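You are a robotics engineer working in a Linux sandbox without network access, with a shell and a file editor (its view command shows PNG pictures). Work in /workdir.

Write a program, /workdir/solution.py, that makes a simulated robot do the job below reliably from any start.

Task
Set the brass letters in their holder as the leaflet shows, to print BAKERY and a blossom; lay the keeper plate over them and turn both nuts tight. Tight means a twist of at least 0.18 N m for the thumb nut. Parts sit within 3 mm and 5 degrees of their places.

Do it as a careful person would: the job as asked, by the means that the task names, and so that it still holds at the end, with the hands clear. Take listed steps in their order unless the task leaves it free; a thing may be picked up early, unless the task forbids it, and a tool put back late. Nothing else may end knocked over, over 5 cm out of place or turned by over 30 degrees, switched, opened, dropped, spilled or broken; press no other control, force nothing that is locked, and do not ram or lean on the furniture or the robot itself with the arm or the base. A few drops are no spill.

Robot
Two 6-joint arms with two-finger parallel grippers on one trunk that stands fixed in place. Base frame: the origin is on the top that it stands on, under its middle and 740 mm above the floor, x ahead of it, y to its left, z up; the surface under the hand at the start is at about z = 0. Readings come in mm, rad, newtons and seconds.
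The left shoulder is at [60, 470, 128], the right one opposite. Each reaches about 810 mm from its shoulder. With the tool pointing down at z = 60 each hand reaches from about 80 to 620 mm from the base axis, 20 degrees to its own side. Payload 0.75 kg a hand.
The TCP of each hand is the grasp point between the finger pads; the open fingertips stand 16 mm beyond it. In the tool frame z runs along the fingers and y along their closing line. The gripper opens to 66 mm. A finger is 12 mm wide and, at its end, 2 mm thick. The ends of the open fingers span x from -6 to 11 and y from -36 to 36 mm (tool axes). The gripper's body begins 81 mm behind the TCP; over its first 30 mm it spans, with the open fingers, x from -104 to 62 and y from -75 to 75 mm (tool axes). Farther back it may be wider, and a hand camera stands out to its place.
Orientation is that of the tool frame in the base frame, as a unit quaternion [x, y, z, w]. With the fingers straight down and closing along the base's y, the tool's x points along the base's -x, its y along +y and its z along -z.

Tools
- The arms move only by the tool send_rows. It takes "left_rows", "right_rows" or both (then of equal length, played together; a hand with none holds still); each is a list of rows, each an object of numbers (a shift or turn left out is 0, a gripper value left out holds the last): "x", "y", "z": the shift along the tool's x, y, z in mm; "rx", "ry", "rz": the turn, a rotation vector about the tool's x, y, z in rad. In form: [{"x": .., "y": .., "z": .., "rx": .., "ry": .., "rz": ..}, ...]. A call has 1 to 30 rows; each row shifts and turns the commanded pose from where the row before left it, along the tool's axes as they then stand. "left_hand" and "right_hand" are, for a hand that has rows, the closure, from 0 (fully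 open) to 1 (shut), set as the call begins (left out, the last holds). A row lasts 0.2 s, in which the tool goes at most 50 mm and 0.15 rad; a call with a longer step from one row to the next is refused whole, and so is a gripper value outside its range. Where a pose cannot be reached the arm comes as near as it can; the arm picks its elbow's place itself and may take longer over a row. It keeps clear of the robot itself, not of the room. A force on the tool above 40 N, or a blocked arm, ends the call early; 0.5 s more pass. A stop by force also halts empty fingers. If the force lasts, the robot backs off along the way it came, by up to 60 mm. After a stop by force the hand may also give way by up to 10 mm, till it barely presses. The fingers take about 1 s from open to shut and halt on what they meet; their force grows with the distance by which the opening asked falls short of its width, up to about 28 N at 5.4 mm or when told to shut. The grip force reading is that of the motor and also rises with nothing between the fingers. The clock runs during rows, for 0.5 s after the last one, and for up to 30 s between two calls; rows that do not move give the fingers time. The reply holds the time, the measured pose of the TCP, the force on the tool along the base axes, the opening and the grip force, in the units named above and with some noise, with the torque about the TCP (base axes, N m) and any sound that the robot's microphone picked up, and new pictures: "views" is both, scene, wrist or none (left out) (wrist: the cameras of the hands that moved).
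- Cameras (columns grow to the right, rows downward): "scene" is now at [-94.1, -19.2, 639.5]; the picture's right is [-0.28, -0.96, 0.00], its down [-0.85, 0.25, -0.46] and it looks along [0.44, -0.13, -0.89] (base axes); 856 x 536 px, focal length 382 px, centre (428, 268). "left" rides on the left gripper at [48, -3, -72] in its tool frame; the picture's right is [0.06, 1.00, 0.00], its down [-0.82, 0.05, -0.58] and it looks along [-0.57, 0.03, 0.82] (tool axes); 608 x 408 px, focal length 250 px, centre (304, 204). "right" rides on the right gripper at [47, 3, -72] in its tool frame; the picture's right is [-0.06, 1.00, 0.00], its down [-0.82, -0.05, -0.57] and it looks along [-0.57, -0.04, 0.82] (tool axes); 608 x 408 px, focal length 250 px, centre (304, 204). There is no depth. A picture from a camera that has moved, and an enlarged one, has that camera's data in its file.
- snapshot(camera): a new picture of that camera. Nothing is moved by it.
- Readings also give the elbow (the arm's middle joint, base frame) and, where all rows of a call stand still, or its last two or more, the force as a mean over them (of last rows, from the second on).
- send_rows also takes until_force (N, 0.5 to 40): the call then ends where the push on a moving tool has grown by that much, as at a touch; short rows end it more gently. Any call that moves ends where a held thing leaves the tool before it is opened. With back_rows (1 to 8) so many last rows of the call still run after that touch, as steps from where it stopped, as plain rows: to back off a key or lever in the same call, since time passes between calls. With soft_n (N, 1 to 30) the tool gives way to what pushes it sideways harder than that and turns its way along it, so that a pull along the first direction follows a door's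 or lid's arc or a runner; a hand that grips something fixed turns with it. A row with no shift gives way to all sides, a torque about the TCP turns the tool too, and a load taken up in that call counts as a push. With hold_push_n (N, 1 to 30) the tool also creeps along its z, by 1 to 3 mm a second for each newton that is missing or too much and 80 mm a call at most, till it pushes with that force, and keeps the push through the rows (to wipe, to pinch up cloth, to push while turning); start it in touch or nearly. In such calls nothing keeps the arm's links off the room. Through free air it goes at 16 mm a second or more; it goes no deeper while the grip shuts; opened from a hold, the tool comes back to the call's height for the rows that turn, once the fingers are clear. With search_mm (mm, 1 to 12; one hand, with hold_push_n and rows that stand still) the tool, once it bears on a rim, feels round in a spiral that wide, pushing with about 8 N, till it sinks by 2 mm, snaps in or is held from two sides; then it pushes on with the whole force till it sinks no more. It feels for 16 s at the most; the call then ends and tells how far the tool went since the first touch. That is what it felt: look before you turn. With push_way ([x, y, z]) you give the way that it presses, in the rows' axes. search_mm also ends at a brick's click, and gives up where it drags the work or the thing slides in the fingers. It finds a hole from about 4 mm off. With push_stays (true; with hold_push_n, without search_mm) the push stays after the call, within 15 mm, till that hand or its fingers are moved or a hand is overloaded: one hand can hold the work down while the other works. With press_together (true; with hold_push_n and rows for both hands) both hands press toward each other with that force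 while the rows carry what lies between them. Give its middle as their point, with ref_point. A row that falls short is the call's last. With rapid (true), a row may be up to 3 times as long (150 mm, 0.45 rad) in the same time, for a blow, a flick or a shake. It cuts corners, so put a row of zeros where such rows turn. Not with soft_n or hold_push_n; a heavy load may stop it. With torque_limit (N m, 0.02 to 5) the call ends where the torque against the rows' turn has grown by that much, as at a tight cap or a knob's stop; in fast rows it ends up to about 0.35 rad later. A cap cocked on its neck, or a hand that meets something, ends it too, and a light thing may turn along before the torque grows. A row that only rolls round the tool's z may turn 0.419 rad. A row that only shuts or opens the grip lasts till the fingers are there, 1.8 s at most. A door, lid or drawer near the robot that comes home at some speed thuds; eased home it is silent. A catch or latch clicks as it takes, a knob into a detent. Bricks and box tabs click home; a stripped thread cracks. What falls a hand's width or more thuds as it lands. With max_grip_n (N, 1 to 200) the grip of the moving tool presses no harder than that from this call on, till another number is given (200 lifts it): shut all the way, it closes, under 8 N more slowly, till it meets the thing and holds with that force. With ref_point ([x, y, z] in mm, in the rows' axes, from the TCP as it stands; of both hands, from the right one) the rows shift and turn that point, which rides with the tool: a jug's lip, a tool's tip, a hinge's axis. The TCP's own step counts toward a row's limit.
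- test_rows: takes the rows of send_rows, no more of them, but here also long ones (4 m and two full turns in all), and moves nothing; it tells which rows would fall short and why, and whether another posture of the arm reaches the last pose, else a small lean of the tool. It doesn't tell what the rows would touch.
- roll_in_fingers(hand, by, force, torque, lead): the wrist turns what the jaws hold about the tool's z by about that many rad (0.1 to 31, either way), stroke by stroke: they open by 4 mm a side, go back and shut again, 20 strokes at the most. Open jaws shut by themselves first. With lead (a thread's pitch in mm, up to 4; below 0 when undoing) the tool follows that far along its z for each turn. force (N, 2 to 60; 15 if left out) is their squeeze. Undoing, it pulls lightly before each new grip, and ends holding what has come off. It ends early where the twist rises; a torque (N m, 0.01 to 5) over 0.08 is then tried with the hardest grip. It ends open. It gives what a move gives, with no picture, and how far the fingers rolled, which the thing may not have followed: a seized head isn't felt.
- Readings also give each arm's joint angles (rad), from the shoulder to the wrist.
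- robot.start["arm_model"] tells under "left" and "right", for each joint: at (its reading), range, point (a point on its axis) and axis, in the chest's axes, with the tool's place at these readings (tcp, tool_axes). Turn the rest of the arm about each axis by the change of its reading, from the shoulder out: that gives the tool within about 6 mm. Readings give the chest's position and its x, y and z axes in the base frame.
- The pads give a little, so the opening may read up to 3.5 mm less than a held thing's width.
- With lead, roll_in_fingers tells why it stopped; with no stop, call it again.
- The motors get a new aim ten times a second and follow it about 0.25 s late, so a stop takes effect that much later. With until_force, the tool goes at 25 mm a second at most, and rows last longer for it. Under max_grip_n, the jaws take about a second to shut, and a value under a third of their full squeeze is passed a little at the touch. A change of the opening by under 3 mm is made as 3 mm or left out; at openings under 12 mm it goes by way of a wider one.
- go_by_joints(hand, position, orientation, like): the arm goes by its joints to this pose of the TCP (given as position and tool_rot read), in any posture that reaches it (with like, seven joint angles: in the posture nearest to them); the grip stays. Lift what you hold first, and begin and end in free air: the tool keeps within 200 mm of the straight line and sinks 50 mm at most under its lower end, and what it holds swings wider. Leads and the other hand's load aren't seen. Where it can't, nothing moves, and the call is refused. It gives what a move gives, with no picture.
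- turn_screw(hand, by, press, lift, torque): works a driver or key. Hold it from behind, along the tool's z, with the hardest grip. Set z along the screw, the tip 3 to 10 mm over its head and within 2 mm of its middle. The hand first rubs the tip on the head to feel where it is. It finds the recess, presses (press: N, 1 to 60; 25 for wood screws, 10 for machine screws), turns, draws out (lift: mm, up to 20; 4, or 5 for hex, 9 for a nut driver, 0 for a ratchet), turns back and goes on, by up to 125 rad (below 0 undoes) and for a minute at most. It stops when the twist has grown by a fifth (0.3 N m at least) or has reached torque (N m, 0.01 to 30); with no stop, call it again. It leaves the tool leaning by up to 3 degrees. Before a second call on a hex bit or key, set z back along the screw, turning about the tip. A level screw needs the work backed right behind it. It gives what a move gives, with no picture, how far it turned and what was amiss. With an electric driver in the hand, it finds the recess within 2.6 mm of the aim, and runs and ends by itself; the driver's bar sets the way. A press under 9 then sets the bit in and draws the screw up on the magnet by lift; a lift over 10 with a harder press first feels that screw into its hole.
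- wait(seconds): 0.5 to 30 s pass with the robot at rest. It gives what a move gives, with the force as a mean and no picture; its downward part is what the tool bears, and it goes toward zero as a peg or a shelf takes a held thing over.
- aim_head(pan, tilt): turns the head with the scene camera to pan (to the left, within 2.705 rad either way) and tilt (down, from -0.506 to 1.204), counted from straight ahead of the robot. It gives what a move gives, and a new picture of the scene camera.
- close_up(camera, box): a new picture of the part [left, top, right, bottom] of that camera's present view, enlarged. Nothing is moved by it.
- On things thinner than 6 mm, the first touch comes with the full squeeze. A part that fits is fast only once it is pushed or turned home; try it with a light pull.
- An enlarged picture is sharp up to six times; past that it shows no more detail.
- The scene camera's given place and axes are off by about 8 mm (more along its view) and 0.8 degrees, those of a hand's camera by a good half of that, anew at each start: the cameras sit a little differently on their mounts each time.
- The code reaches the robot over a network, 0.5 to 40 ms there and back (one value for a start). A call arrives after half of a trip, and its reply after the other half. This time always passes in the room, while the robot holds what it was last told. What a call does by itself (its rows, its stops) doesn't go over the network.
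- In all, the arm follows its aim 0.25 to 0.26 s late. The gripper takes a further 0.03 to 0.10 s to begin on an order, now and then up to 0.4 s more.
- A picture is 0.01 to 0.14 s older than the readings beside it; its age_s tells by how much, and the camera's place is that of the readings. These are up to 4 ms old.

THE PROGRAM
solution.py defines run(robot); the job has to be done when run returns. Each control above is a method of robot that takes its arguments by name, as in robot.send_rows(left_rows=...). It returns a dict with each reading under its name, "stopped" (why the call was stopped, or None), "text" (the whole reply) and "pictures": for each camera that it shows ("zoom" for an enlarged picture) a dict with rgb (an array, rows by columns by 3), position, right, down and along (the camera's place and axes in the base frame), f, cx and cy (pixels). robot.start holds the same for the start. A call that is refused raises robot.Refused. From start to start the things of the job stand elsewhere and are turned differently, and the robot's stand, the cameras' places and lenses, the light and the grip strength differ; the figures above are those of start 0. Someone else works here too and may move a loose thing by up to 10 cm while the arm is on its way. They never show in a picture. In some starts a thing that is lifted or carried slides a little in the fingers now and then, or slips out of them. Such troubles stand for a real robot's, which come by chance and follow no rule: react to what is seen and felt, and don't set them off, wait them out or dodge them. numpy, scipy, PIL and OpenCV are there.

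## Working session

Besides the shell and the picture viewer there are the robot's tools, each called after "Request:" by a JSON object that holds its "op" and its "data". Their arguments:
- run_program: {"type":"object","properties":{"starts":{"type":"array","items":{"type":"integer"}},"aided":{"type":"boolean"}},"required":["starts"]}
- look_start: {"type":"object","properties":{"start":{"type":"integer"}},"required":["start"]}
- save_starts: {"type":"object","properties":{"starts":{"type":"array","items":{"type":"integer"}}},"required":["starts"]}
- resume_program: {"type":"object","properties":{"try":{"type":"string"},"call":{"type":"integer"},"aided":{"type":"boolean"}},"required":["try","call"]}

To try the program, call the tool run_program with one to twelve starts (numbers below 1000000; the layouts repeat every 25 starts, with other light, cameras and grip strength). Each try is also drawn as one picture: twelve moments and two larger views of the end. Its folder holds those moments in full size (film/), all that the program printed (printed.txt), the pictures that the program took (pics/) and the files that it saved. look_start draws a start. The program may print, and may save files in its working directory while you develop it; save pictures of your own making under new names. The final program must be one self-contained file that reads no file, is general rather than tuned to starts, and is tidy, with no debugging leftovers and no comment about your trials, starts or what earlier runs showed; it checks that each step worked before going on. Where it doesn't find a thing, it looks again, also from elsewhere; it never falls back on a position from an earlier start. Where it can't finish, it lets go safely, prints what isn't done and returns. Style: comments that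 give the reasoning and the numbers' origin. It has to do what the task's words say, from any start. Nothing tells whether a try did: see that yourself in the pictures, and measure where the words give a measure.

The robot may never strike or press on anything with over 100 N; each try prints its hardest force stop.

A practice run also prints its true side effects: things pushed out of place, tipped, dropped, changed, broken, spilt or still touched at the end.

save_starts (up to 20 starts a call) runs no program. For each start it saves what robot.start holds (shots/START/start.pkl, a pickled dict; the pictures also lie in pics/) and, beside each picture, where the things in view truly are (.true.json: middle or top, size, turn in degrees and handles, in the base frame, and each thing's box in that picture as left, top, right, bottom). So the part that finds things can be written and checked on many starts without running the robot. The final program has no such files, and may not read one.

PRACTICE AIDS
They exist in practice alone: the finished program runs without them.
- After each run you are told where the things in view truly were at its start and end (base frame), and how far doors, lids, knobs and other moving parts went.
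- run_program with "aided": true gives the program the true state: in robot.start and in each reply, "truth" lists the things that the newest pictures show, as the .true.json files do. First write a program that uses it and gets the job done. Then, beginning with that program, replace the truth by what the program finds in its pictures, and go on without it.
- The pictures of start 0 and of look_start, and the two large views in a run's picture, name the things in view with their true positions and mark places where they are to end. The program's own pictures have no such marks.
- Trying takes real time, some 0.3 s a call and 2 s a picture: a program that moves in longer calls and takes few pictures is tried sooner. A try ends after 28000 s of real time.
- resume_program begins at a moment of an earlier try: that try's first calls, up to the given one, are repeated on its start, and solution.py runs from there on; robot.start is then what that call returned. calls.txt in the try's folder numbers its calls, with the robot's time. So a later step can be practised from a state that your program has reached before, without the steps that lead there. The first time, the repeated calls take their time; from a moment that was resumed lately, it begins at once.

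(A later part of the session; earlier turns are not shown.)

```bash
cd /workdir && cat src/p0_head.py src/p1_geom.py src/p2_vision.py src/p3_parts.py
```

```text
"""Set BAKERY and a blossom in the type holder, lay the keeper on, tighten both nuts.

Between steps both hands are parked and the head camera surveys the table. The
next step is chosen from what it sees, so a part that was moved or lost is simply
fetched again. The arms' readings are millimetres and degrees off, so all fine
work is aimed with the hand's camera, which sees fingers, load and goal at once.
"""
import collections
import contextlib
import itertools

import cv2
import numpy as np
from scipy.spatial.transform import Rotation

# ---------------------------------------------------------------------------
# Poses: 4 x 4 matrices, lengths in mm, angles in rad
# ---------------------------------------------------------------------------

inv, norm = np.linalg.inv, np.linalg.norm
UP = np.array([0.0, 0.0, 1.0])


def pose(p=(0, 0, 0), R=np.eye(3)):
    T = np.eye(4)
    T[:3, :3], T[:3, 3] = R, p
    return T


def shift(x=0.0, y=0.0, z=0.0):
    return pose((x, y, z))


def turn(x=0.0, y=0.0, z=0.0):
    """The pure turn with this rotation vector."""
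    return pose(R=cv2.Rodrigues(np.array([x, y, z], float))[0])


def raised(T, by):
    return shift(z=by) @ T


def nudge(step):
    return shift(*step[:3]) @ turn(*step[3:])


def rotvec(T):
    return Rotation.from_matrix(np.array(T[:3, :3])).as_rotvec()


def carry(T, points):
    return np.asarray(points, float) @ T[:3, :3].T + T[:3, 3]


def heading(T):
    """The turn about the vertical, read off the y axis, which a lean leaves level."""
    return np.arctan2(-T[0, 1], T[1, 1])


def tilt(T):
    return np.arccos(np.clip(T[2, 2], -1, 1))


def wrap(angle):
    return (angle + np.pi) % (2 * np.pi) - np.pi


def blend(A, B, s):
    """The pose at the fraction s of the way from A to B."""
    T = A @ turn(*rotvec(inv(A) @ B) * s)
    T[:3, 3] += (B - A)[:3, 3] * s
    return T


def apart(A, B):
    """The level distance between two poses."""
    return norm((A - B)[:2, 3])


def oblong(a, b, z=0.0):
    """Corners of a rectangle with these half sides, clockwise from above."""
    return np.array([(-a, -b, z), (-a, b, z), (a, b, z), (a, -b, z)], float)


def oval(a, b, z=0.0, n=16):
    t = -np.arange(n) * 2 * np.pi / n
    return np.stack([a * np.cos(t), b * np.sin(t), np.full(n, z)], 1)


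# ---------------------------------------------------------------------------
# Seeing: outlines of known size are searched for and then fitted to edges
# ---------------------------------------------------------------------------

# Kinds of edge: weights on the slope of log(red, green, blue) that give a
# positive sum on the way out of the outline. Logs make it blind to exposure.
BRIGHT = (-0.2, -0.35, -0.45)   # polished glyph, or paper, on a darker ground
DARK = (0.2, 0.6, 0.2)          # black part on a lighter ground
BLUE_BLACK = (0.1, 0.9, -0.6)   # the keeper, told from its own shadow by colour
GREY_ON_WOOD = (0.8, 0.0, -0.8)  # by colour alone, so shadows don't count
GREY_ON_TABLE = (-0.8, 0.9, -0.3)
ANY = (0.0, 0.0, 0.0)           # facets that may be lighter or darker


class View:
    """A picture with its camera's pose T (x right, y down, z along)."""

    def __init__(self, picture, T=None):
        self.rgb = np.asarray(picture["rgb"])
        self.height, self.width = self.rgb.shape[:2]
        u, _, vt = np.linalg.svd(np.array([picture[k] for k in ("right", "down", "along")], float).T)
        self.T = pose(picture["position"], u @ vt) if T is None else T
        self.f = float(picture["f"])
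        self.centre = np.array([picture["cx"], picture["cy"]], float) - 0.5
        self.log = np.log(self.rgb.astype(np.float32) + 8)
        soft = cv2.GaussianBlur(self.rgb.astype(np.float32) + 8, (0, 0), 1.0)
        self.light = soft.mean(2)
        # Scaled so that a sharp edge reads about as its step in log brightness.
        self.slopes = [cv2.Sobel(soft, -1, *way) / soft * (2.5 / 8) for way in ((1, 0), (0, 1))]

    def project(self, points):
        q = (np.asarray(points, float) - self.T[:3, 3]) @ self.T[:3, :3]
        return self.centre + self.f * q[..., :2] / np.maximum(q[..., 2:], 1.0)

    def at_height(self, pixel, z):
        """Where a pixel's ray meets the level z."""
        ray = self.T[:3, :3] @ np.r_[(np.asarray(pixel) - self.centre) / self.f, 1]
        return self.T[:3, 3] + ray * (z - self.T[2, 3]) / ray[2]

    def shows(self, points, border=3):
        uv = self.project(points)
        return ((uv > border) & (uv < np.array([self.width, self.height]) - 1 - border)).all(-1)

    def flat(self, image, T, half, scale):
        """The image as seen square onto T's x-y plane, at scale px per mm; 0 outside."""
        x, y = (np.arange(-round(h * scale), round(h * scale) + 1) / scale for h in half)
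        grid = np.stack([*np.meshgrid(x, y), np.zeros((len(y), len(x)))], -1)
        uv = self.project(carry(T, grid)).astype(np.float32)
        return cv2.remap(image, uv[..., 0], uv[..., 1], cv2.INTER_LINEAR)

    def cover(self, bodies):
        """Mask of the pixels behind these convex bodies, with a small rim."""
        mask = np.zeros((self.height, self.width), np.uint8)
        for body in bodies:
            hull = cv2.convexHull(np.clip(self.project(body), -2e4, 2e4).astype(np.int32))
            cv2.fillConvexPoly(mask, hull, 1)
        return cv2.dilate(mask, np.ones((7, 7)))


def edge(corners, kind, step, facing=UP, closed=True):
    """Samples of a clockwise outline, one row each: place, direction, kind and
    the normal of the face that has to look at the camera for it to show."""
    corners = np.asarray(corners, float)
    rows = []
    for a, b in zip(corners, np.roll(corners, -1, 0) if closed else corners[1:]):
        n = max(1, round(norm(b - a) / step))
        rows += [[a + (b - a) * (k + 0.5) / n, (b - a) / norm(b - a), kind, facing] for k in range(n)]
    return np.array(rows, float)


def placed(T, edges):
    out = edges @ T[:3, :3].T
    out[:, 0] += T[:3, 3]
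    out[:, 2] = edges[:, 2]
    return out


def search(view, mark, T, reach, scale, angles):
    """Slide and turn a level outline of one kind within reach of the pose T.
    Returns the best pose and its mean agreement with the picture (1 at most)."""
    size = norm(mark[:, 0, :2], axis=1).max() + 2 / scale
    half = np.ceil((np.broadcast_to(reach, 2) + size) * scale) / scale
    plane = T @ shift(z=mark[0, 0, 2])
    image = view.log @ mark[0, 2].astype(np.float32)
    image = cv2.pyrDown(view.flat(image, plane, half, 2 * scale))
    slope = np.dstack([cv2.Sobel(image, -1, 1, 0), cv2.Sobel(image, -1, 0, 1)]) / 8
    # Every clear edge counts alike; soft shading (under 0.06 a pixel) hardly counts.
    slope /= np.sqrt((slope ** 2).sum(2, keepdims=True) + 0.06 ** 2)
    slope *= cv2.erode(view.flat(np.ones(view.rgb.shape[:2], np.uint8), plane, half, scale), np.ones((5, 5)))[..., None]
    r = int(size * scale)
    best = (-1.0, T)
    for angle in angles:
        spin = turn(z=angle)
        cells = np.round(carry(spin, mark[:, 0])[:, :2] * scale).astype(int) + r
        template = np.zeros((2 * r + 1, 2 * r + 1, 2), np.float32)
        np.add.at(template, (cells[:, 1], cells[:, 0]), carry(spin, np.cross(UP, mark[:, 1]))[:, :2])
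        _, score, _, at = cv2.minMaxLoc(cv2.matchTemplate(slope, template, cv2.TM_CCORR))
        if score > best[0]:
            best = (score, T @ shift(*((np.array(at) + r) / scale - half)) @ spin)
    return best[1], best[0] / len(mark)


def crossings(view, edges, T, reach, hidden):
    """For the samples that are in sight: the picture's edges along their normals."""
    E = placed(T, edges)
    ray = E[:, 0] - view.T[:3, 3]
    uv = view.project(E[:, 0])
    way = view.project(E[:, 0] + 0.05 * E[:, 1]) - uv
    normal = np.stack([way[:, 1], -way[:, 0]], 1) / (norm(way, axis=1)[:, None] + 1e-9)
    seen = view.shows(E[:, 0]) & (norm(way, axis=1) * norm(ray, axis=1) > 0.012 * view.f)
    seen &= (E[:, 3] * ray).sum(1) <= -0.12 * norm(ray, axis=1) * norm(E[:, 3], axis=1)
    if hidden is not None:
        seen[seen] = hidden[tuple(uv[seen, ::-1].astype(int).T)] == 0
    if seen.sum() < 12:
        return None
    uv, normal, kind = uv[seen], normal[seen], edges[seen, 2][:, None]
    steps = np.arange(-reach, reach + 0.1, 0.5)
    probe = (uv[:, None] + steps[:, None] * normal[:, None]).astype(np.float32)
    gx, gy, light = (cv2.remap(g, probe[..., 0], probe[..., 1], cv2.INTER_CUBIC) for g in (*view.slopes, view.light))
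    nx, ny = normal.T[..., None, None]
    across, along = (np.where(kind.any(2), (g * kind).sum(2), np.sqrt((g ** 2).mean(2)))
                     for g in (gx * nx + gy * ny, gy * nx - gx * ny))
    # The place comes from the plain slope: that of the log would make bright things too large.
    a, b, c = ((across * light)[:, k:k + len(steps) - 2] for k in range(3))
    across, along = across[:, 1:-1], along[:, 1:-1]
    peak = (b > a) & (b >= c) & (across > 0.02)
    at = steps[1:-1] + peak * 0.25 * (a - c) / np.minimum(a - 2 * b + c, -1e-9)
    strength = peak * across ** 2 / (across ** 2 + 0.1 ** 2 + 4 * along ** 2)
    return edges[seen, 0], uv, normal, at, strength


def fit(view, edges, T, spread, slack, hidden=None, prior=None):
    """Refine the pose T, which may be off by slack mm. spread: how far the truth
    may lie from the prior pose, for three shifts and three turns in its own axes.
    Returns the pose and the share of the samples in sight that lie on an edge."""
    prior = T if prior is None else prior
    stiffness = np.diag(1 / np.array(spread, float) ** 2)
    sigma = max(1.0, slack * view.f / np.median(norm(carry(T, edges[:, 0]) - view.T[:3, 3], axis=1)))
    while True:
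        found = crossings(view, edges, T, np.ceil(2.5 * sigma + 1), hidden)
        if found is None:
            return T, 0.0
        points, uv, normal, at, strength = found
        J = np.stack([((view.project(carry(T @ nudge(1e-4 * e), points)) - uv) * normal).sum(1) * 1e4
                      for e in np.eye(6)], 1)
        off = inv(prior) @ T
        pull = stiffness @ np.r_[off[:3, 3], rotvec(off)]
        step = np.zeros(6)
        for _ in range(4):
            likely = strength * np.exp(-0.5 * ((at - (J @ step)[:, None]) / sigma) ** 2)
            pick = np.arange(len(at)), likely.argmax(1)
            JW = J.T * likely[pick] / (2 * sigma) ** 2
            step = np.linalg.solve(JW @ J + stiffness, JW @ at[pick] - pull)
        T = T @ nudge(step)
        if sigma <= 0.7:
            hits = (strength * (np.abs(at - (J @ step)[:, None]) < 1.3)).max(1) > 0.25
            return T, float(hits.mean())
        sigma = max(0.7, sigma * 0.65)


# ---------------------------------------------------------------------------
# The parts, measured from enlarged pictures. Origins: middle of the underside;
# of the holder, the middle of its top. A set block has the holder's axes.
# ---------------------------------------------------------------------------

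# Block width, and the glyph's outlines as seen from above (x right, y up).
GLYPHS = {
    "B": (18.0, "-6.76,-5.78 -7.3,-4.61 -7.5,-3.33 -7.4,-2.01 -6.76,-0.78 -6.03,-0.2 -5.14,0.2 -3.58,0.59 "
          "-5.29,1.76 -6.12,3.04 -6.27,4.31 -6.17,5.24 -5.63,6.42 -4.61,7.2 -2.84,7.74 0,7.84 "
          "7.45,7.84 7.45,6.86 5.49,6.47 5.49,-6.47 7.45,-6.86 7.45,-7.84 -1.76,-7.84 -3.87,-7.5 "
          "-5.59,-6.81 ; -2.5,-6.03 -1.37,-6.42 1.67,-6.42 1.67,-0.24 -1.47,-0.24 -2.94,-1.03 "
          "-3.48,-2.5 -3.43,-4.07 -3.14,-5.19 ; -1.47,1.62 -0.49,1.27 1.67,1.27 1.67,6.42 "
          "-0.78,6.42 -1.57,6.03 -2.06,5.39 -2.3,3.92 -2.01,2.21"),
    "A": (19.85, "-8.38,-7.84 -8.38,-6.86 -7.2,-6.52 -1.71,7.84 1.71,7.84 7.2,-6.52 8.38,-6.86 8.38,-7.84 "
          "3.58,-7.84 3.58,-6.86 5.54,-6.52 4.12,-2.65 -1.67,-2.65 -3.14,-6.52 -1.42,-6.86 "
          "-1.42,-7.84 ; -1.23,-1.27 3.63,-1.27 1.18,5.34"),
    "K": (21.2, "-9.02,-7.84 -9.02,-6.86 -7.5,-6.47 -0.73,2.11 -5.83,6.47 -7.74,6.86 -7.74,7.84 "
          "-2.25,7.84 -2.25,6.86 -3.53,6.52 3.28,0.49 3.28,6.47 1.27,6.86 1.27,7.84 9.02,7.84 "
          "9.02,6.86 7.06,6.47 7.06,-6.47 9.02,-6.86 9.02,-7.84 1.08,-7.84 1.08,-6.86 3.28,-6.47 "
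          "3.28,-1.52 2.01,-0.39 -3.77,-7.84"),
    "E": (17.45, "-7.06,-7.84 -7.2,-3.23 -5.93,-3.23 -5.24,-6.22 1.42,-6.37 1.42,-0.59 -2.5,-0.59 "
          "-2.89,-2.35 -4.12,-2.35 -4.12,2.65 -2.89,2.65 -2.5,0.93 1.42,0.93 1.42,6.42 -4.56,6.32 "
          "-5,3.72 -6.17,3.72 -6.17,7.84 7.2,7.84 7.2,6.86 5.24,6.47 5.24,-6.47 7.2,-6.86 7.2,-7.84"),
    "R": (20.1, "8.38,-7.84 0.73,-7.84 0.73,-6.86 2.74,-6.47 2.74,-1.27 0.93,-1.27 -3.43,-7.84 "
          "-8.57,-7.84 -8.57,-6.86 -6.86,-6.47 -2.84,-0.98 -4.8,0.2 -5.63,1.76 -5.83,2.99 "
          "-5.78,4.46 -5.39,5.54 -4.66,6.42 -3.23,7.25 -0.78,7.84 8.57,7.84 8.57,6.86 6.62,6.47 "
          "6.62,-6.47 8.38,-6.86 ; -0.88,0.49 0.29,0.2 2.74,0.2 2.74,6.42 0.59,6.42 -0.39,6.27 "
          "-1.32,5.83 -1.76,5.24 -2.01,4.41 -2.06,2.69 -1.71,1.32"),
    "Y": (19.7, "-4.56,-7.84 -4.56,-6.86 -2.06,-6.47 -2.06,-1.76 -6.57,6.52 -8.33,6.86 -8.33,7.84 "
          "-2.79,7.84 -2.79,6.86 -4.66,6.52 -1.27,0.29 2.16,6.52 0.15,6.86 0.15,7.84 8.33,7.84 "
          "8.33,6.86 6.52,6.52 1.81,-1.76 1.81,-6.47 4.31,-6.86 4.31,-7.84"),
    "P": (16.7, "-1.62,-7.84 -1.62,-6.86 0.98,-6.47 0.98,-1.81 -2.89,-1.62 -4.46,-1.13 -5.59,-0.34 "
          "-6.37,0.73 -6.81,2.3 -6.81,4.02 -6.32,5.68 -5,6.96 -2.84,7.69 -0.69,7.84 6.81,7.84 "
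          "6.81,6.86 4.8,6.47 4.8,-6.47 6.62,-6.86 6.62,-7.84 ; 0.98,-0.34 0.98,6.42 -0.54,6.42 "
          "-1.67,6.08 -2.35,5.54 -2.74,4.66 -2.89,2.55 -2.6,1.03 -1.91,0.2 -1.08,-0.2"),
    "F": (16.4, "-1.86,-7.84 -1.86,-6.86 0.88,-6.47 0.88,-0.98 -3.04,-0.98 -3.43,-2.74 -4.66,-2.74 "
          "-4.66,2.25 -3.43,2.25 -3.04,0.54 0.88,0.54 0.88,6.42 -5.05,6.32 -5.49,3.72 -6.66,3.72 "
          "-6.66,7.84 6.66,7.84 6.66,6.86 4.7,6.47 4.7,-6.47 6.66,-6.86 6.66,-7.84"),
}
FOOT, BODY = 14.0, 10.6                 # half lengths of a block's foot and body
FOOT_TOP, FACE, RELIEF = 7.2, 21.0, 23.0  # heights of foot, body and glyph
HOLDER_TOP = 21.0                       # above the table
POCKET, DEPTH = (68.95, 14.55), 7.3      # half sides, inside a chamfer of 1 mm
STUD, STUD_TOP = 102.65, 13.1            # the M6 studs stand at x = +-STUD
PLATE, WINDOW, THICK = (117.6, 24.0), (70.0, 11.8), 5.0  # the keeper
REST_TOP = 14.0                         # the keeper waits on a wooden rest
NUT_RADIUS, NUT_TOP = 12.75, 10.5


class Part:
    """half: half sides; grip: half widths along x and y where fingers take it;
    mark: the outline to search for; edges: all that is fitted."""

    def __init__(self, name, half, top, grip, mark, more=()):
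        self.name, self.half, self.top, self.grip, self.mark = name, half, top, grip, mark
        self.edges = np.concatenate([mark, *more])
        self.body = np.r_[oblong(*half), oblong(*half, top)]
        self.round = False
        self.spread = [6, 6, 6, 0.05, 0.05, 0.05]  # of a fit in a hand's picture
        self.solids = [self.body]       # convex pieces that hide what lies behind


def make_block(name, width, loops):
    w = width / 2
    more = [edge(oblong(w, BODY, FACE), ANY, 0.7)]
    for s in (1, -1):
        end, ledge = (0, s, 0), (0, s, 0.3)
        lines = [([(-w, s * y, z), (w, s * y, z)], facing)
                 for y, z, facing in ((FOOT, 0, end), (FOOT, FOOT_TOP, ledge), (BODY, FOOT_TOP, end))]
        lines.append(([(s * w, -FOOT, 0), (s * w, FOOT, 0)], (s, 0, 0)))
        for x in (w, -w):
            a, b, c, d = ((x, s * y, z) for y, z in ((FOOT, 0), (FOOT, FOOT_TOP), (BODY, FOOT_TOP), (BODY, FACE)))
            lines += [([a, b, c, d], (x, 0, 0)), ([a, b], end), ([c, d], end)]
        more += [edge(line, ANY, 0.7, facing, closed=False) for line, facing in lines]
    mark = np.concatenate([edge(loop, BRIGHT, 0.5) for loop in loops])
    part = Part(name, (w, FOOT), RELIEF, (w, BODY), mark, more)
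    part.solids = [np.r_[oblong(w, y), oblong(w, y, z)] for y, z in ((FOOT, FOOT_TOP), (BODY, RELIEF))]
    return part


def make_holder():
    a, b = POCKET
    more = [edge(oblong(a + 1, b + 1), ANY, 1.0)]
    for z, rise in ((-1, 0.5), (-DEPTH, 0)):
        corners = oblong(a, b, z)
        for k, inward in enumerate(((1, 0), (0, -1), (-1, 0), (0, 1))):
            more.append(edge(corners[[k, (k + 1) % 4]], ANY, 1.0, (*inward, rise), closed=False))
    more += [edge(oval(2.05, 2.05, STUD_TOP) + (x, 0, 0), ANY, 0.5) for x in (STUD, -STUD)]
    # Its room is that of the wooden jig round it.
    return Part("holder", (140, 38), 0, None, edge(oblong(PLATE[0], 26.2), GREY_ON_WOOD, 1.5), more)


def make_keeper():
    mark = np.r_[edge(oblong(*PLATE, THICK), BLUE_BLACK, 1.5), edge(oblong(*WINDOW, THICK)[::-1], BLUE_BLACK, 1.5)]
    part = Part("keeper", PLATE, THICK, PLATE, mark)
    # Its walls are black too: where one faces the camera, the outline is that wall's lower edge.
    upper, lower = mark.copy(), placed(shift(z=-THICK), mark)
    wall = np.cross(UP, mark[:, 1])
    upper[:, 3], lower[:, 3] = 0.15 * UP - wall, 0.15 * UP + wall
    holes = [edge(oval(4.05, 4.05, THICK) + (x, 0, 0), ANY, 0.7) for x in (STUD, -STUD)]
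    part.edges = np.concatenate([upper, lower, *holes])
    part.spread[3] = 1e-4               # so narrow that its roll doesn't show
    rail, end = oblong(PLATE[0], (PLATE[1] - WINDOW[1]) / 2), oblong((PLATE[0] - WINDOW[0]) / 2, PLATE[1])
    part.solids = [np.r_[piece, piece + (0, 0, THICK)] + s * (np.array([*PLATE, 0]) - piece.max(0))
                   for piece in (rail, end) for s in (1, -1)]
    return part


def make_nut(kind):
    mark = np.r_[edge(oval(NUT_RADIUS, NUT_RADIUS, NUT_TOP, 24), kind, 1.1),
                 edge(oval(3.25, 3.25, NUT_TOP)[::-1], kind, 0.6)]
    part = Part("nut", (13, 13), NUT_TOP, (13, 13), mark)
    part.edges[:, 2] = ANY              # its polished top may mirror the black hand
    part.round, part.solids = True, [np.r_[oval(13, 13), oval(13, 13, NUT_TOP)]]
    part.spread = [6, 6, 6, 0.02, 0.02, 1e-4]
    return part


BLOCKS = {name: make_block(name, width, [[[*map(float, p.split(",")), RELIEF] for p in loop.split()]
                                         for loop in text.split(";")])
          for name, (width, text) in GLYPHS.items()}
BLOCKS["blossom"] = make_block("blossom", 20.2, [oval(1.69, 1.69, RELIEF)] + [
    carry(turn(z=k * np.pi / 3) @ shift(5.47), oval(3.04, 2.04, RELIEF)) for k in range(6)])
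HOLDER, KEEPER = make_holder(), make_keeper()
NUT, SET_NUT = make_nut(GREY_ON_TABLE), make_nut(BRIGHT)  # on the table, and on the black keeper
STUD_TIP = edge(oval(2.05, 2.05, STUD_TOP), BRIGHT, 0.3)

# The leaflet sets the type mirrored: seen from the robot the glyphs stand
# upright and run from B on the right (the holder's +x) to the blossom on the left.
LINE = [BLOCKS[name] for name in ("B", "A", "K", "E", "R", "Y", "blossom")]
```

```bash
cd /workdir && cat src/p4_scene.py src/p5_arm.py
```

```text
# ---------------------------------------------------------------------------
# The survey with the head camera
# ---------------------------------------------------------------------------

class Trouble(Exception):
    """A check failed: let go safely, look at the table again and carry on."""


class Link:
    """The robot, with its newest readings."""

    def __init__(self, robot):
        self.robot, self.readings = robot, dict(robot.start)

    def call(self, name, **arguments):
        reply = getattr(self.robot, name)(**arguments)
        self.readings.update(reply)
        return reply

    def close_up(self, camera, whole, point, zoom):
        """An enlarged view round a point; whole is that camera's plain view."""
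        full = np.array([whole.width, whole.height])
        corner = np.clip(whole.project(point) - full / zoom / 2, 0, full - full / zoom)
        box = [float(v) for v in (*corner, *(corner + full / zoom))]
        return View(self.call("close_up", camera=camera, box=box)["pictures"]["zoom"], whole.T)


class Thing:
    """Something loose: its part (None if unknown), its pose, and where its blob showed."""

    def __init__(self, part, T, blob):
        self.part, self.T, self.blob = part, T, blob


# The robot's own base plates and mast foot, by which the camera's mounting is corrected.
RIM = np.array([(-55, 415.5, 0), (-28, 415.5, 0), (18, 369.4, 0), (104, 369.4, 0), (166, 432.8, 0), (166, 520, 0)])
PLATES = np.r_[edge(RIM[::-1], DARK, 3, closed=False), edge(RIM * (1, -1, 1), DARK, 3, closed=False)]
MAST_FOOT = edge(oval(50, 50, 41, 32)[np.arange(-10, 11)], GREY_ON_TABLE, 3, closed=False)
LEAFLET_FOOT = edge([(210, 0, 0), (-210, 0, 0)], BRIGHT, 3, closed=False)
ACROSS = turn(z=-np.pi / 2)             # x to the robot's right, y ahead
LEVEL = [10, 10, 1e-3, 1e-5, 1e-5, 0.1]  # spread of a fit for what lies flat at a known height


def fan(half_angle, step):
    return np.radians(np.arange(-half_angle, half_angle + step / 2, step))


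def slot(seated, part):
    """Where the next block belongs in the holder: hard against its neighbour."""
    end = seated[-1][1][0, 3] - seated[-1][0].half[0] if seated else POCKET[0]
    return shift(end - part.half[0], 0, -DEPTH)


class Scene:
    def __init__(self, link):
        self.link = link
        self.view = self.correction = self.holder = self.leaflet = self.rest = self.keeper = self.cover = None
        self.loose, self.seated, self.nuts, self.covered = [], [], {}, False

    def survey(self, pan, tilt):
        view = self.view = View(self.link.call("aim_head", pan=pan, tilt=tilt)["pictures"]["scene"])
        if self.correction is None:
            self.correction = self.calibrate(view)
        view.T = view.T @ self.correction
        if self.holder is None:
            middle = shift(250, -60) @ ACROSS
            self.leaflet = search(view, LEAFLET_FOOT, middle @ shift(y=150), (260, 150), 0.4, fan(35, 1))[0]
            holder, score = search(view, HOLDER.mark, middle @ shift(z=HOLDER_TOP), (260, 220), 0.4, fan(88, 2))
            if score < 0.6:
                raise Trouble("the holder is not in sight")
            self.holder = holder
        self.find_keeper()
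        self.inspect_holder()
        self.find_loose()

    @staticmethod
    def calibrate(view):
        T = search(view, PLATES, np.eye(4), 35, 0.4, fan(3, 0.5))[0]
        # Fitted in the camera's own axes, in which its mounting errors are given.
        T, quality = fit(view, placed(inv(view.T), np.r_[PLATES, MAST_FOOT]), T @ view.T,
                         [8, 8, 12, 0.015, 0.015, 0.015], 6, prior=view.T)
        if quality < 0.5:
            raise Trouble("the robot's base is not in sight")
        return inv(T) @ view.T

    def zoom(self, T, zoom):
        return self.link.close_up("scene", self.view, T[:3, 3], zoom)

    def inspect_holder(self):
        """Which blocks are set, and whether keeper and nuts are on."""
        view = self.zoom(self.holder, 1600 / self.view.f)  # takes in some 350 mm
        self.holder = fit(view, HOLDER.mark, self.holder, LEVEL, 3)[0]
        if self.keeper is None or apart(self.keeper, self.holder) > 30:
            self.holder, self.covered = fit(view, HOLDER.edges, self.holder, LEVEL, 0.7)[0], False
        else:
            # A keeper that rides on the blocks would show 5 mm too far ahead.
            self.keeper = fit(view, KEEPER.edges, raised(self.keeper, HOLDER_TOP - REST_TOP), LEVEL, 3)[0]
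            self.cover = inv(self.holder) @ self.keeper
            self.covered = norm(carry(self.keeper, KEEPER.body) - carry(self.holder, KEEPER.body), axis=1).max() < 3
        self.seated = []
        for part in LINE:
            T, score = search(view, part.mark, self.holder @ slot(self.seated, part), (6, 4), 2, fan(4, 2))
            T = inv(self.holder) @ fit(view, part.mark, T, LEVEL, 0.5)[0]
            # The camera looks in at a slant, so a block that stands proud shows too far ahead.
            if score < 0.65 or abs(T[1, 3]) > 1.6:
                break
            self.seated.append((part, T))
        self.nuts = {}
        for x in (STUD, -STUD) if self.covered else ():
            # Slide the outline up the stud to the height at which it fits best.
            found = [search(view, SET_NUT.mark, self.holder @ shift(x, 0, z), 1.5, 2, [0]) for z in range(4, 16, 2)]
            T, score = max(found, key=lambda f: f[1])
            if score > 0.55:
                self.nuts[x] = fit(view, SET_NUT.mark, T, [0.05, 0.05, 5, 1e-5, 1e-5, 1e-5], 0.7,
                                   prior=self.holder @ shift(x, 0, THICK))[0]

    def find_keeper(self):
        start = shift(250, -60, REST_TOP) @ ACROSS
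        T = search(self.view, KEEPER.mark, start, (330, 220), 0.4, fan(88, 2))[0]
        view = self.zoom(T, 1600 / self.view.f)
        T, score = search(view, KEEPER.mark, T, 20, 1.2, fan(3, 0.5))
        self.keeper = fit(view, KEEPER.edges, T, LEVEL, 1)[0] if score > 0.35 else None
        if self.rest is None and self.keeper is not None and apart(self.keeper, self.holder) > 30:
            self.rest = self.keeper

    def blobs(self):
        """Places where something of a block's size differs from the table in colour."""
        view, plane, half, scale = self.view, shift(185, -60, 10), (300, 480), 0.5
        hue = cv2.GaussianBlur(view.log[..., [0, 2]] - view.log[..., [1]], (0, 0), 0.8)
        table = np.median(view.flat(hue, shift(180), (180, 330), 0.2).reshape(-1, 2), 0)
        known = [carry(self.holder, np.r_[oblong(*HOLDER.half, -HOLDER_TOP), oblong(*HOLDER.half, -10)])]
        known += [carry(self.keeper, KEEPER.body)] if self.keeper is not None else []
        known += [carry(self.rest, oblong(75, 28, -5))] if self.rest is not None else []
        odd = (norm(hue - table, axis=2) > 0.2) & (view.cover(known) == 0)
        odd = view.flat(odd.astype(np.float32), plane, half, scale)
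        spot = cv2.GaussianBlur(odd, (0, 0), 6 * scale) - cv2.GaussianBlur(odd, (0, 0), 18 * scale)
        peaks = np.argwhere((spot == cv2.dilate(spot, np.ones((13, 13)))) & (spot > 0.38))
        return [shift(*(plane[:2, 3] + peak[::-1] / scale - half)) for peak in peaks]

    def find_loose(self):
        before, self.loose = self.loose, []
        for blob in self.blobs():
            same = [thing for thing in before if apart(thing.blob, blob) < 5]
            self.loose.append(same[0] if same else Thing(*self.identify(blob), blob))

    def identify(self, blob):
        view = self.zoom(blob @ shift(z=10), 6)
        T, score = search(view, NUT.mark, blob, 14, 2, [0])
        if score > 0.5:
            return NUT, fit(view, NUT.edges, T, LEVEL, 0.7)[0]
        found = [(*search(view, part.mark, blob, 14, 2, fan(177, 6)), part) for part in BLOCKS.values()]
        # Weighted by length, or F would fit on every E and P on every R.
        T, score, part = max(found, key=lambda f: f[1] * np.sqrt(len(f[2].mark)))
        # The blossom looks the same every 60 degrees; its block doesn't.
        spins = fan(60, 60) if part is BLOCKS["blossom"] else [0]
        T, quality = max((fit(view, part.edges, T @ turn(z=a), LEVEL, 0.7) for a in spins), key=lambda f: f[1])
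        return (part, T) if score > 0.7 and quality > 0.6 else (None, blob)

    def obstacles(self, but=None):
        """Boxes (pose of the middle, half sides) with the room to be left round each."""
        boxes = [(shift(z=350), (0, 0, 350), 33 + 6), (shift(), (0, 0, 0), 66)]  # the mast and its foot
        boxes += [(shift(*shoulder[:2], 60), (0, 0, 60), 85) for shoulder in SHOULDERS.values()]
        # The leaflet is 420 x 282 and leans back by 20 degrees.
        boxes.append((self.leaflet @ turn(x=-0.35) @ shift(0, 20, 141), (210, 20, 141), 15))
        boxes.append((self.holder @ shift(z=-15), (*HOLDER.half, 8), 3))
        boxes.append((self.holder, (PLATE[0], 26, RELIEF - DEPTH), 3))
        if self.rest is not None and but is not KEEPER:
            boxes.append((self.rest @ shift(z=-7), (75, 28, 7), 3))
        if self.keeper is not None and but is not KEEPER:
            boxes.append((self.keeper, (*PLATE, THICK), 3))
        for thing in self.loose:
            if thing is not but:
                part = thing.part or BLOCKS["K"]
                boxes.append((thing.T, (*part.half, part.top), 2))
        return boxes
# ---------------------------------------------------------------------------
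# The arms
# ---------------------------------------------------------------------------

# Links, as in robot.start["arm_model"].
SHOULDERS = {"left": np.array([60, 470, 128.2]), "right": np.array([60, -470, 128.2])}
UPPER_ARM, FOREARM, HAND = np.array([60.0, 0.0, 300.0]), 300.0, 199.7
OPEN, TIP = 66.0, 16.0                  # the widest opening; fingertips beyond the TCP
DOWN = turn(x=np.pi)                    # the tool upright, its x along a part's x
CRUISE = 90.0                           # TCP height at which a load clears all on the table

# A finger as its camera sees it, measured from its pad: outline, and a body round it.
FINGER_OUTLINE = np.array([(13.2, 15, -9.5), (8.9, 0.4, 16.3), (-0.2, -0.4, 14.3), (-11.2, 3, -8)])
FINGER = np.array([(x, y, z) for xs, ys, z in (((-0.5, 9), (0, 2), 16), ((-12, 13.2), (0, 15), -9),
                                               ((-25, 20), (4, 40), -45)) for x in xs for y in ys])
# The gripper's body from above: rail, camera and the overhang behind.
BODY_OUTLINE = [(25, 75), (57, 20), (57, -20), (25, -75), (-25, -75), (-104, -12), (-104, 12), (-25, 75)]
GRIPPER = np.concatenate([edge([(x, y, z) for x, y in BODY_OUTLINE], ANY, 12)[:, 0] for z in (-78, -115)])


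def forward(side, q):
    upper, fore = turn(z=q[0]) @ turn(y=q[1]), turn(z=q[0]) @ turn(y=q[1] + q[2])
    wrist = SHOULDERS[side] + carry(upper, UPPER_ARM) + FOREARM * fore[:3, 2]
    return shift(*wrist) @ fore @ turn(z=q[3]) @ turn(y=q[4]) @ turn(z=q[5]) @ shift(z=HAND)


def backward(side, T):
    """The six joint angles for a tool pose, elbow up."""
    wrist = T[:3, 3] - HAND * T[:3, 2] - SHOULDERS[side]
    d, a, b = norm(wrist), norm(UPPER_ARM), FOREARM
    line, waist = np.arccos(wrist[2] / d), np.arctan2(wrist[1], wrist[0])
    upper = line - np.arccos(min(1, (a * a + d * d - b * b) / (2 * a * d))) - np.arctan2(UPPER_ARM[0], UPPER_ARM[2])
    fore = line + np.arccos(min(1, (b * b + d * d - a * a) / (2 * b * d)))
    M = (turn(z=waist) @ turn(y=fore)).T @ T
    return np.array([waist, upper, fore - upper, np.arctan2(M[1, 2], M[0, 2]),
                     np.arccos(M[2, 2]), np.arctan2(M[2, 1], -M[2, 0])])


def leeway(side, T):
    """How far (mm, a rad counting as 60) the arm is from its full stretch and its joints' limits."""
    q = backward(side, T)
    stretch = norm(T[:3, 3] - HAND * T[:3, 2] - SHOULDERS[side])
    return min(585 - stretch, 60 * min(3.0 - q[2], 1.2 - abs(q[3]), q[4] - 0.35, 2.1 - q[4], 2.9 - abs(q[5])))


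def fingers(opening):
    one = FINGER + (0, opening / 2, 0)
    return one, one * (1, -1, 1)


def room(points, boxes):
    """The least distance from the points to the boxes, beyond what each wants left free."""
    return min(norm(np.maximum(np.abs(carry(inv(T), points)) - half, 0), axis=1).min() - free
               for T, half, free in boxes)


class Arm:
    def __init__(self, link, side):
        self.link, self.side = link, side
        self.aim = self.reading()       # the commanded pose
        self.lead = np.zeros(6)         # of the aim over the reading, since the last settle()
        self.leads = []                 # the same for each settle() at this place
        self.error = np.zeros(3)        # from where the survey put a part to where the hand found it
        self.bias = np.eye(3)           # from the tool's attitude as read to the true one
        self.eye = View(link.call("snapshot", camera=side)["pictures"][side])
        self.mount = inv(self.aim) @ self.eye.T
        self.load = self.grip = None    # the part in the hand, and its pose in the tool's axes

    def reading(self):
        readings = self.link.readings
        return pose(readings[self.side + "_position"], Rotation.from_quat(readings[self.side + "_tool_rot"]).as_matrix())

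    @property
    def tool(self):
        T = self.reading()
        return pose(T[:3, 3], self.bias @ T[:3, :3])

    @property
    def held(self):
        return self.tool @ self.grip

    @property
    def opening(self):
        return self.link.readings[self.side + "_gripper_width"]

    @property
    def wrist(self):
        return self.link.readings[self.side + "_joint angles"][6]

    def torque(self):
        """Against a clockwise turn; a single reading scatters by 0.03 N m."""
        return np.mean([self.link.call("wait", seconds=0.5)[self.side + "_torque"][2] for _ in range(3)])

    def aim_for(self, T):
        return pose(T[:3, 3] + self.lead[:3], turn(*self.lead[3:])[:3, :3] @ self.bias.T @ T[:3, :3])

    def rows(self, aims, stride):
        rows, last = [], self.aim
        for aim in aims:
            n = int(max(norm((aim - last)[:3, 3]) / stride, norm(rotvec(inv(last) @ aim)) / 0.14)) + 1
            for k in range(n):
                step = inv(blend(last, aim, k / n)) @ blend(last, aim, (k + 1) / n)
                rows.append(dict(zip(("x", "y", "z", "rx", "ry", "rz"), map(float, (*step[:3, 3], *rotvec(step))))))
            last = aim
        return rows

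    def command(self, aims, stride, **options):
        rows = self.rows(aims, stride)
        for k in range(0, len(rows), 30):
            reply = self.link.call("send_rows", **{self.side + "_rows": rows[k:k + 30]}, **options)
            if reply["stopped"]:
                self.aim = self.reading()
                if "left the tool" in reply["stopped"]:
                    self.load = None
                raise Trouble(f"the {self.side} arm was stopped: {reply['stopped']}")
        self.aim = aims[-1]

    def move(self, path, stride=30):
        self.command([self.aim_for(T) for T in path], stride)

    def settle(self, T):
        """Come to T so that it repeats to half a millimetre. Friction leaves each joint
        up to 0.011 rad short of its aim, so all six back off and come in from one side."""
        if self.leads:
            self.lead = np.mean(self.leads[-4:], 0)
        aim = self.aim_for(T)
        q = backward(self.side, aim)
        back = backward(self.side, raised(aim, 18)) - q
        # The waist swings away from the mast, and the forearm's roll undoes most of that.
        away = np.sign(np.cross(aim[:3, 3] - SHOULDERS[self.side], aim[:3, 3])[2])
        back[[0, 1, 3, 5]] = 0.018 * away, min(back[1], -0.032), -0.035 * away, 0.04
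        self.command([forward(self.side, q + back * s) for s in (1, 1, 0.6, 0.3, 0.1, 0, 0)], 20)
        now = self.reading()
        self.lead = np.r_[(self.aim - now)[:3, 3], rotvec(self.aim @ inv(now))]
        self.leads.append(self.lead)

    def set_opening(self, opening):
        self.command([self.aim] * 6, 1, **{self.side + "_hand": float(np.clip(1 - opening / OPEN, 0, 1))})

    def roll(self, angle, torque=None):
        """Turn about the tool's z, clockwise from above; True if this torque (N m) ended it."""
        n = int(abs(angle) / (0.2 if torque else 0.4)) + 1
        limit = {"torque_limit": torque} if torque else {}
        stopped = self.link.call("send_rows", **{self.side + "_rows": [{"rz": float(angle / n)}] * n}, **limit)["stopped"]
        self.aim = self.reading() if stopped else self.aim @ turn(z=angle)
        return bool(stopped)

    def look(self, point, zoom):
        self.eye.T = self.tool @ self.mount
        return self.link.close_up(self.side, self.eye, point, zoom)

    def hidden(self, view, load=True):
        """Mask of what the fingers and their load hide."""
        bodies = [carry(self.tool, finger) for finger in fingers(self.opening)]
        if load and self.load is not None:
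            bodies += [carry(self.held, body) for body in self.load.solids]
        return view.cover(bodies)

    def level(self, T):
        """Take the tilt of T, which is truly level, as the error of the tool's reading."""
        fix = turn(*np.cross(T[:3, 2], UP))
        self.bias = fix[:3, :3] @ self.bias
        tcp = shift(*self.tool[:3, 3])
        return tcp @ fix @ inv(tcp) @ T

    def calibrate(self):
        """The camera sits some 4 mm off its given place: find it from the open fingers."""
        self.set_opening(OPEN)
        view, tool = self.look(carry(self.tool, (4, 0, 10)), 2.1), self.tool
        one = FINGER_OUTLINE + (0, self.opening / 2, 0)
        edges = np.concatenate([edge(line, DARK, step, (0, 0, 0), closed=False)
                                for k, step in enumerate((1, 0.4, 1))
                                for line in (one[k:k + 2][::-1], one[k:k + 2] * (1, -1, 1))])
        T, quality = max((fit(view, edges, tool @ shift(x, y), [4, 4, 5, 0.007, 0.007, 0.007], 1.5, prior=tool)
                          for x in (-4, 0, 4) for y in (-4, 0, 4)), key=lambda f: f[1])
        self.mount = inv(T) @ tool @ self.mount
        return quality

    def route(self, goal, leaflet):
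        """The way to the goal: up, out into the open, round the mast, in and down."""
        def clear(T):
            p = T[:3, 3].copy()
            p[2] = max(p[2], CRUISE)
            # The gripper sweeps 106 mm as it turns; the leaflet's face is 55 mm back at its height.
            x, y, _ = carry(inv(leaflet), p)
            p -= leaflet[:3, 1] * np.clip(min(y + 80, 340 - abs(x)), 0, None)
            for centre, radius in ((SHOULDERS[self.side][:2], 210), (np.zeros(2), 165)):
                p[:2] = centre + (p[:2] - centre) * max(1, radius / norm(p[:2] - centre))
            return pose(p, T[:3, :3])

        def facing(T):
            return turn(z=np.arctan2(*(T[:2, 3] - SHOULDERS[self.side][:2])[::-1]))

        start = self.tool
        a, b = clear(start), clear(goal)
        # The wrist can't roll through its stop, where the tool's x faces away from the shoulder.
        rolls = [(heading(T @ DOWN) - heading(facing(T))) % (2 * np.pi) for T in (a, b)]
        leans = [turn(z=-heading(T @ DOWN)) @ pose(R=T[:3, :3]) for T in (a, b)]
        middle = []
        for s in np.linspace(0, 1, 2 + int(max(apart(a, b) / 40, abs(rolls[1] - rolls[0]) / 0.14))):
            at = clear(shift(*(a + (b - a) * s)[:3, 3]))
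            middle.append(at @ facing(at) @ turn(z=rolls[0] + (rolls[1] - rolls[0]) * s) @ blend(*leans, s))
        return [raised(start, a[2, 3] - start[2, 3]), *middle, raised(goal, b[2, 3] - goal[2, 3]), goal]
```

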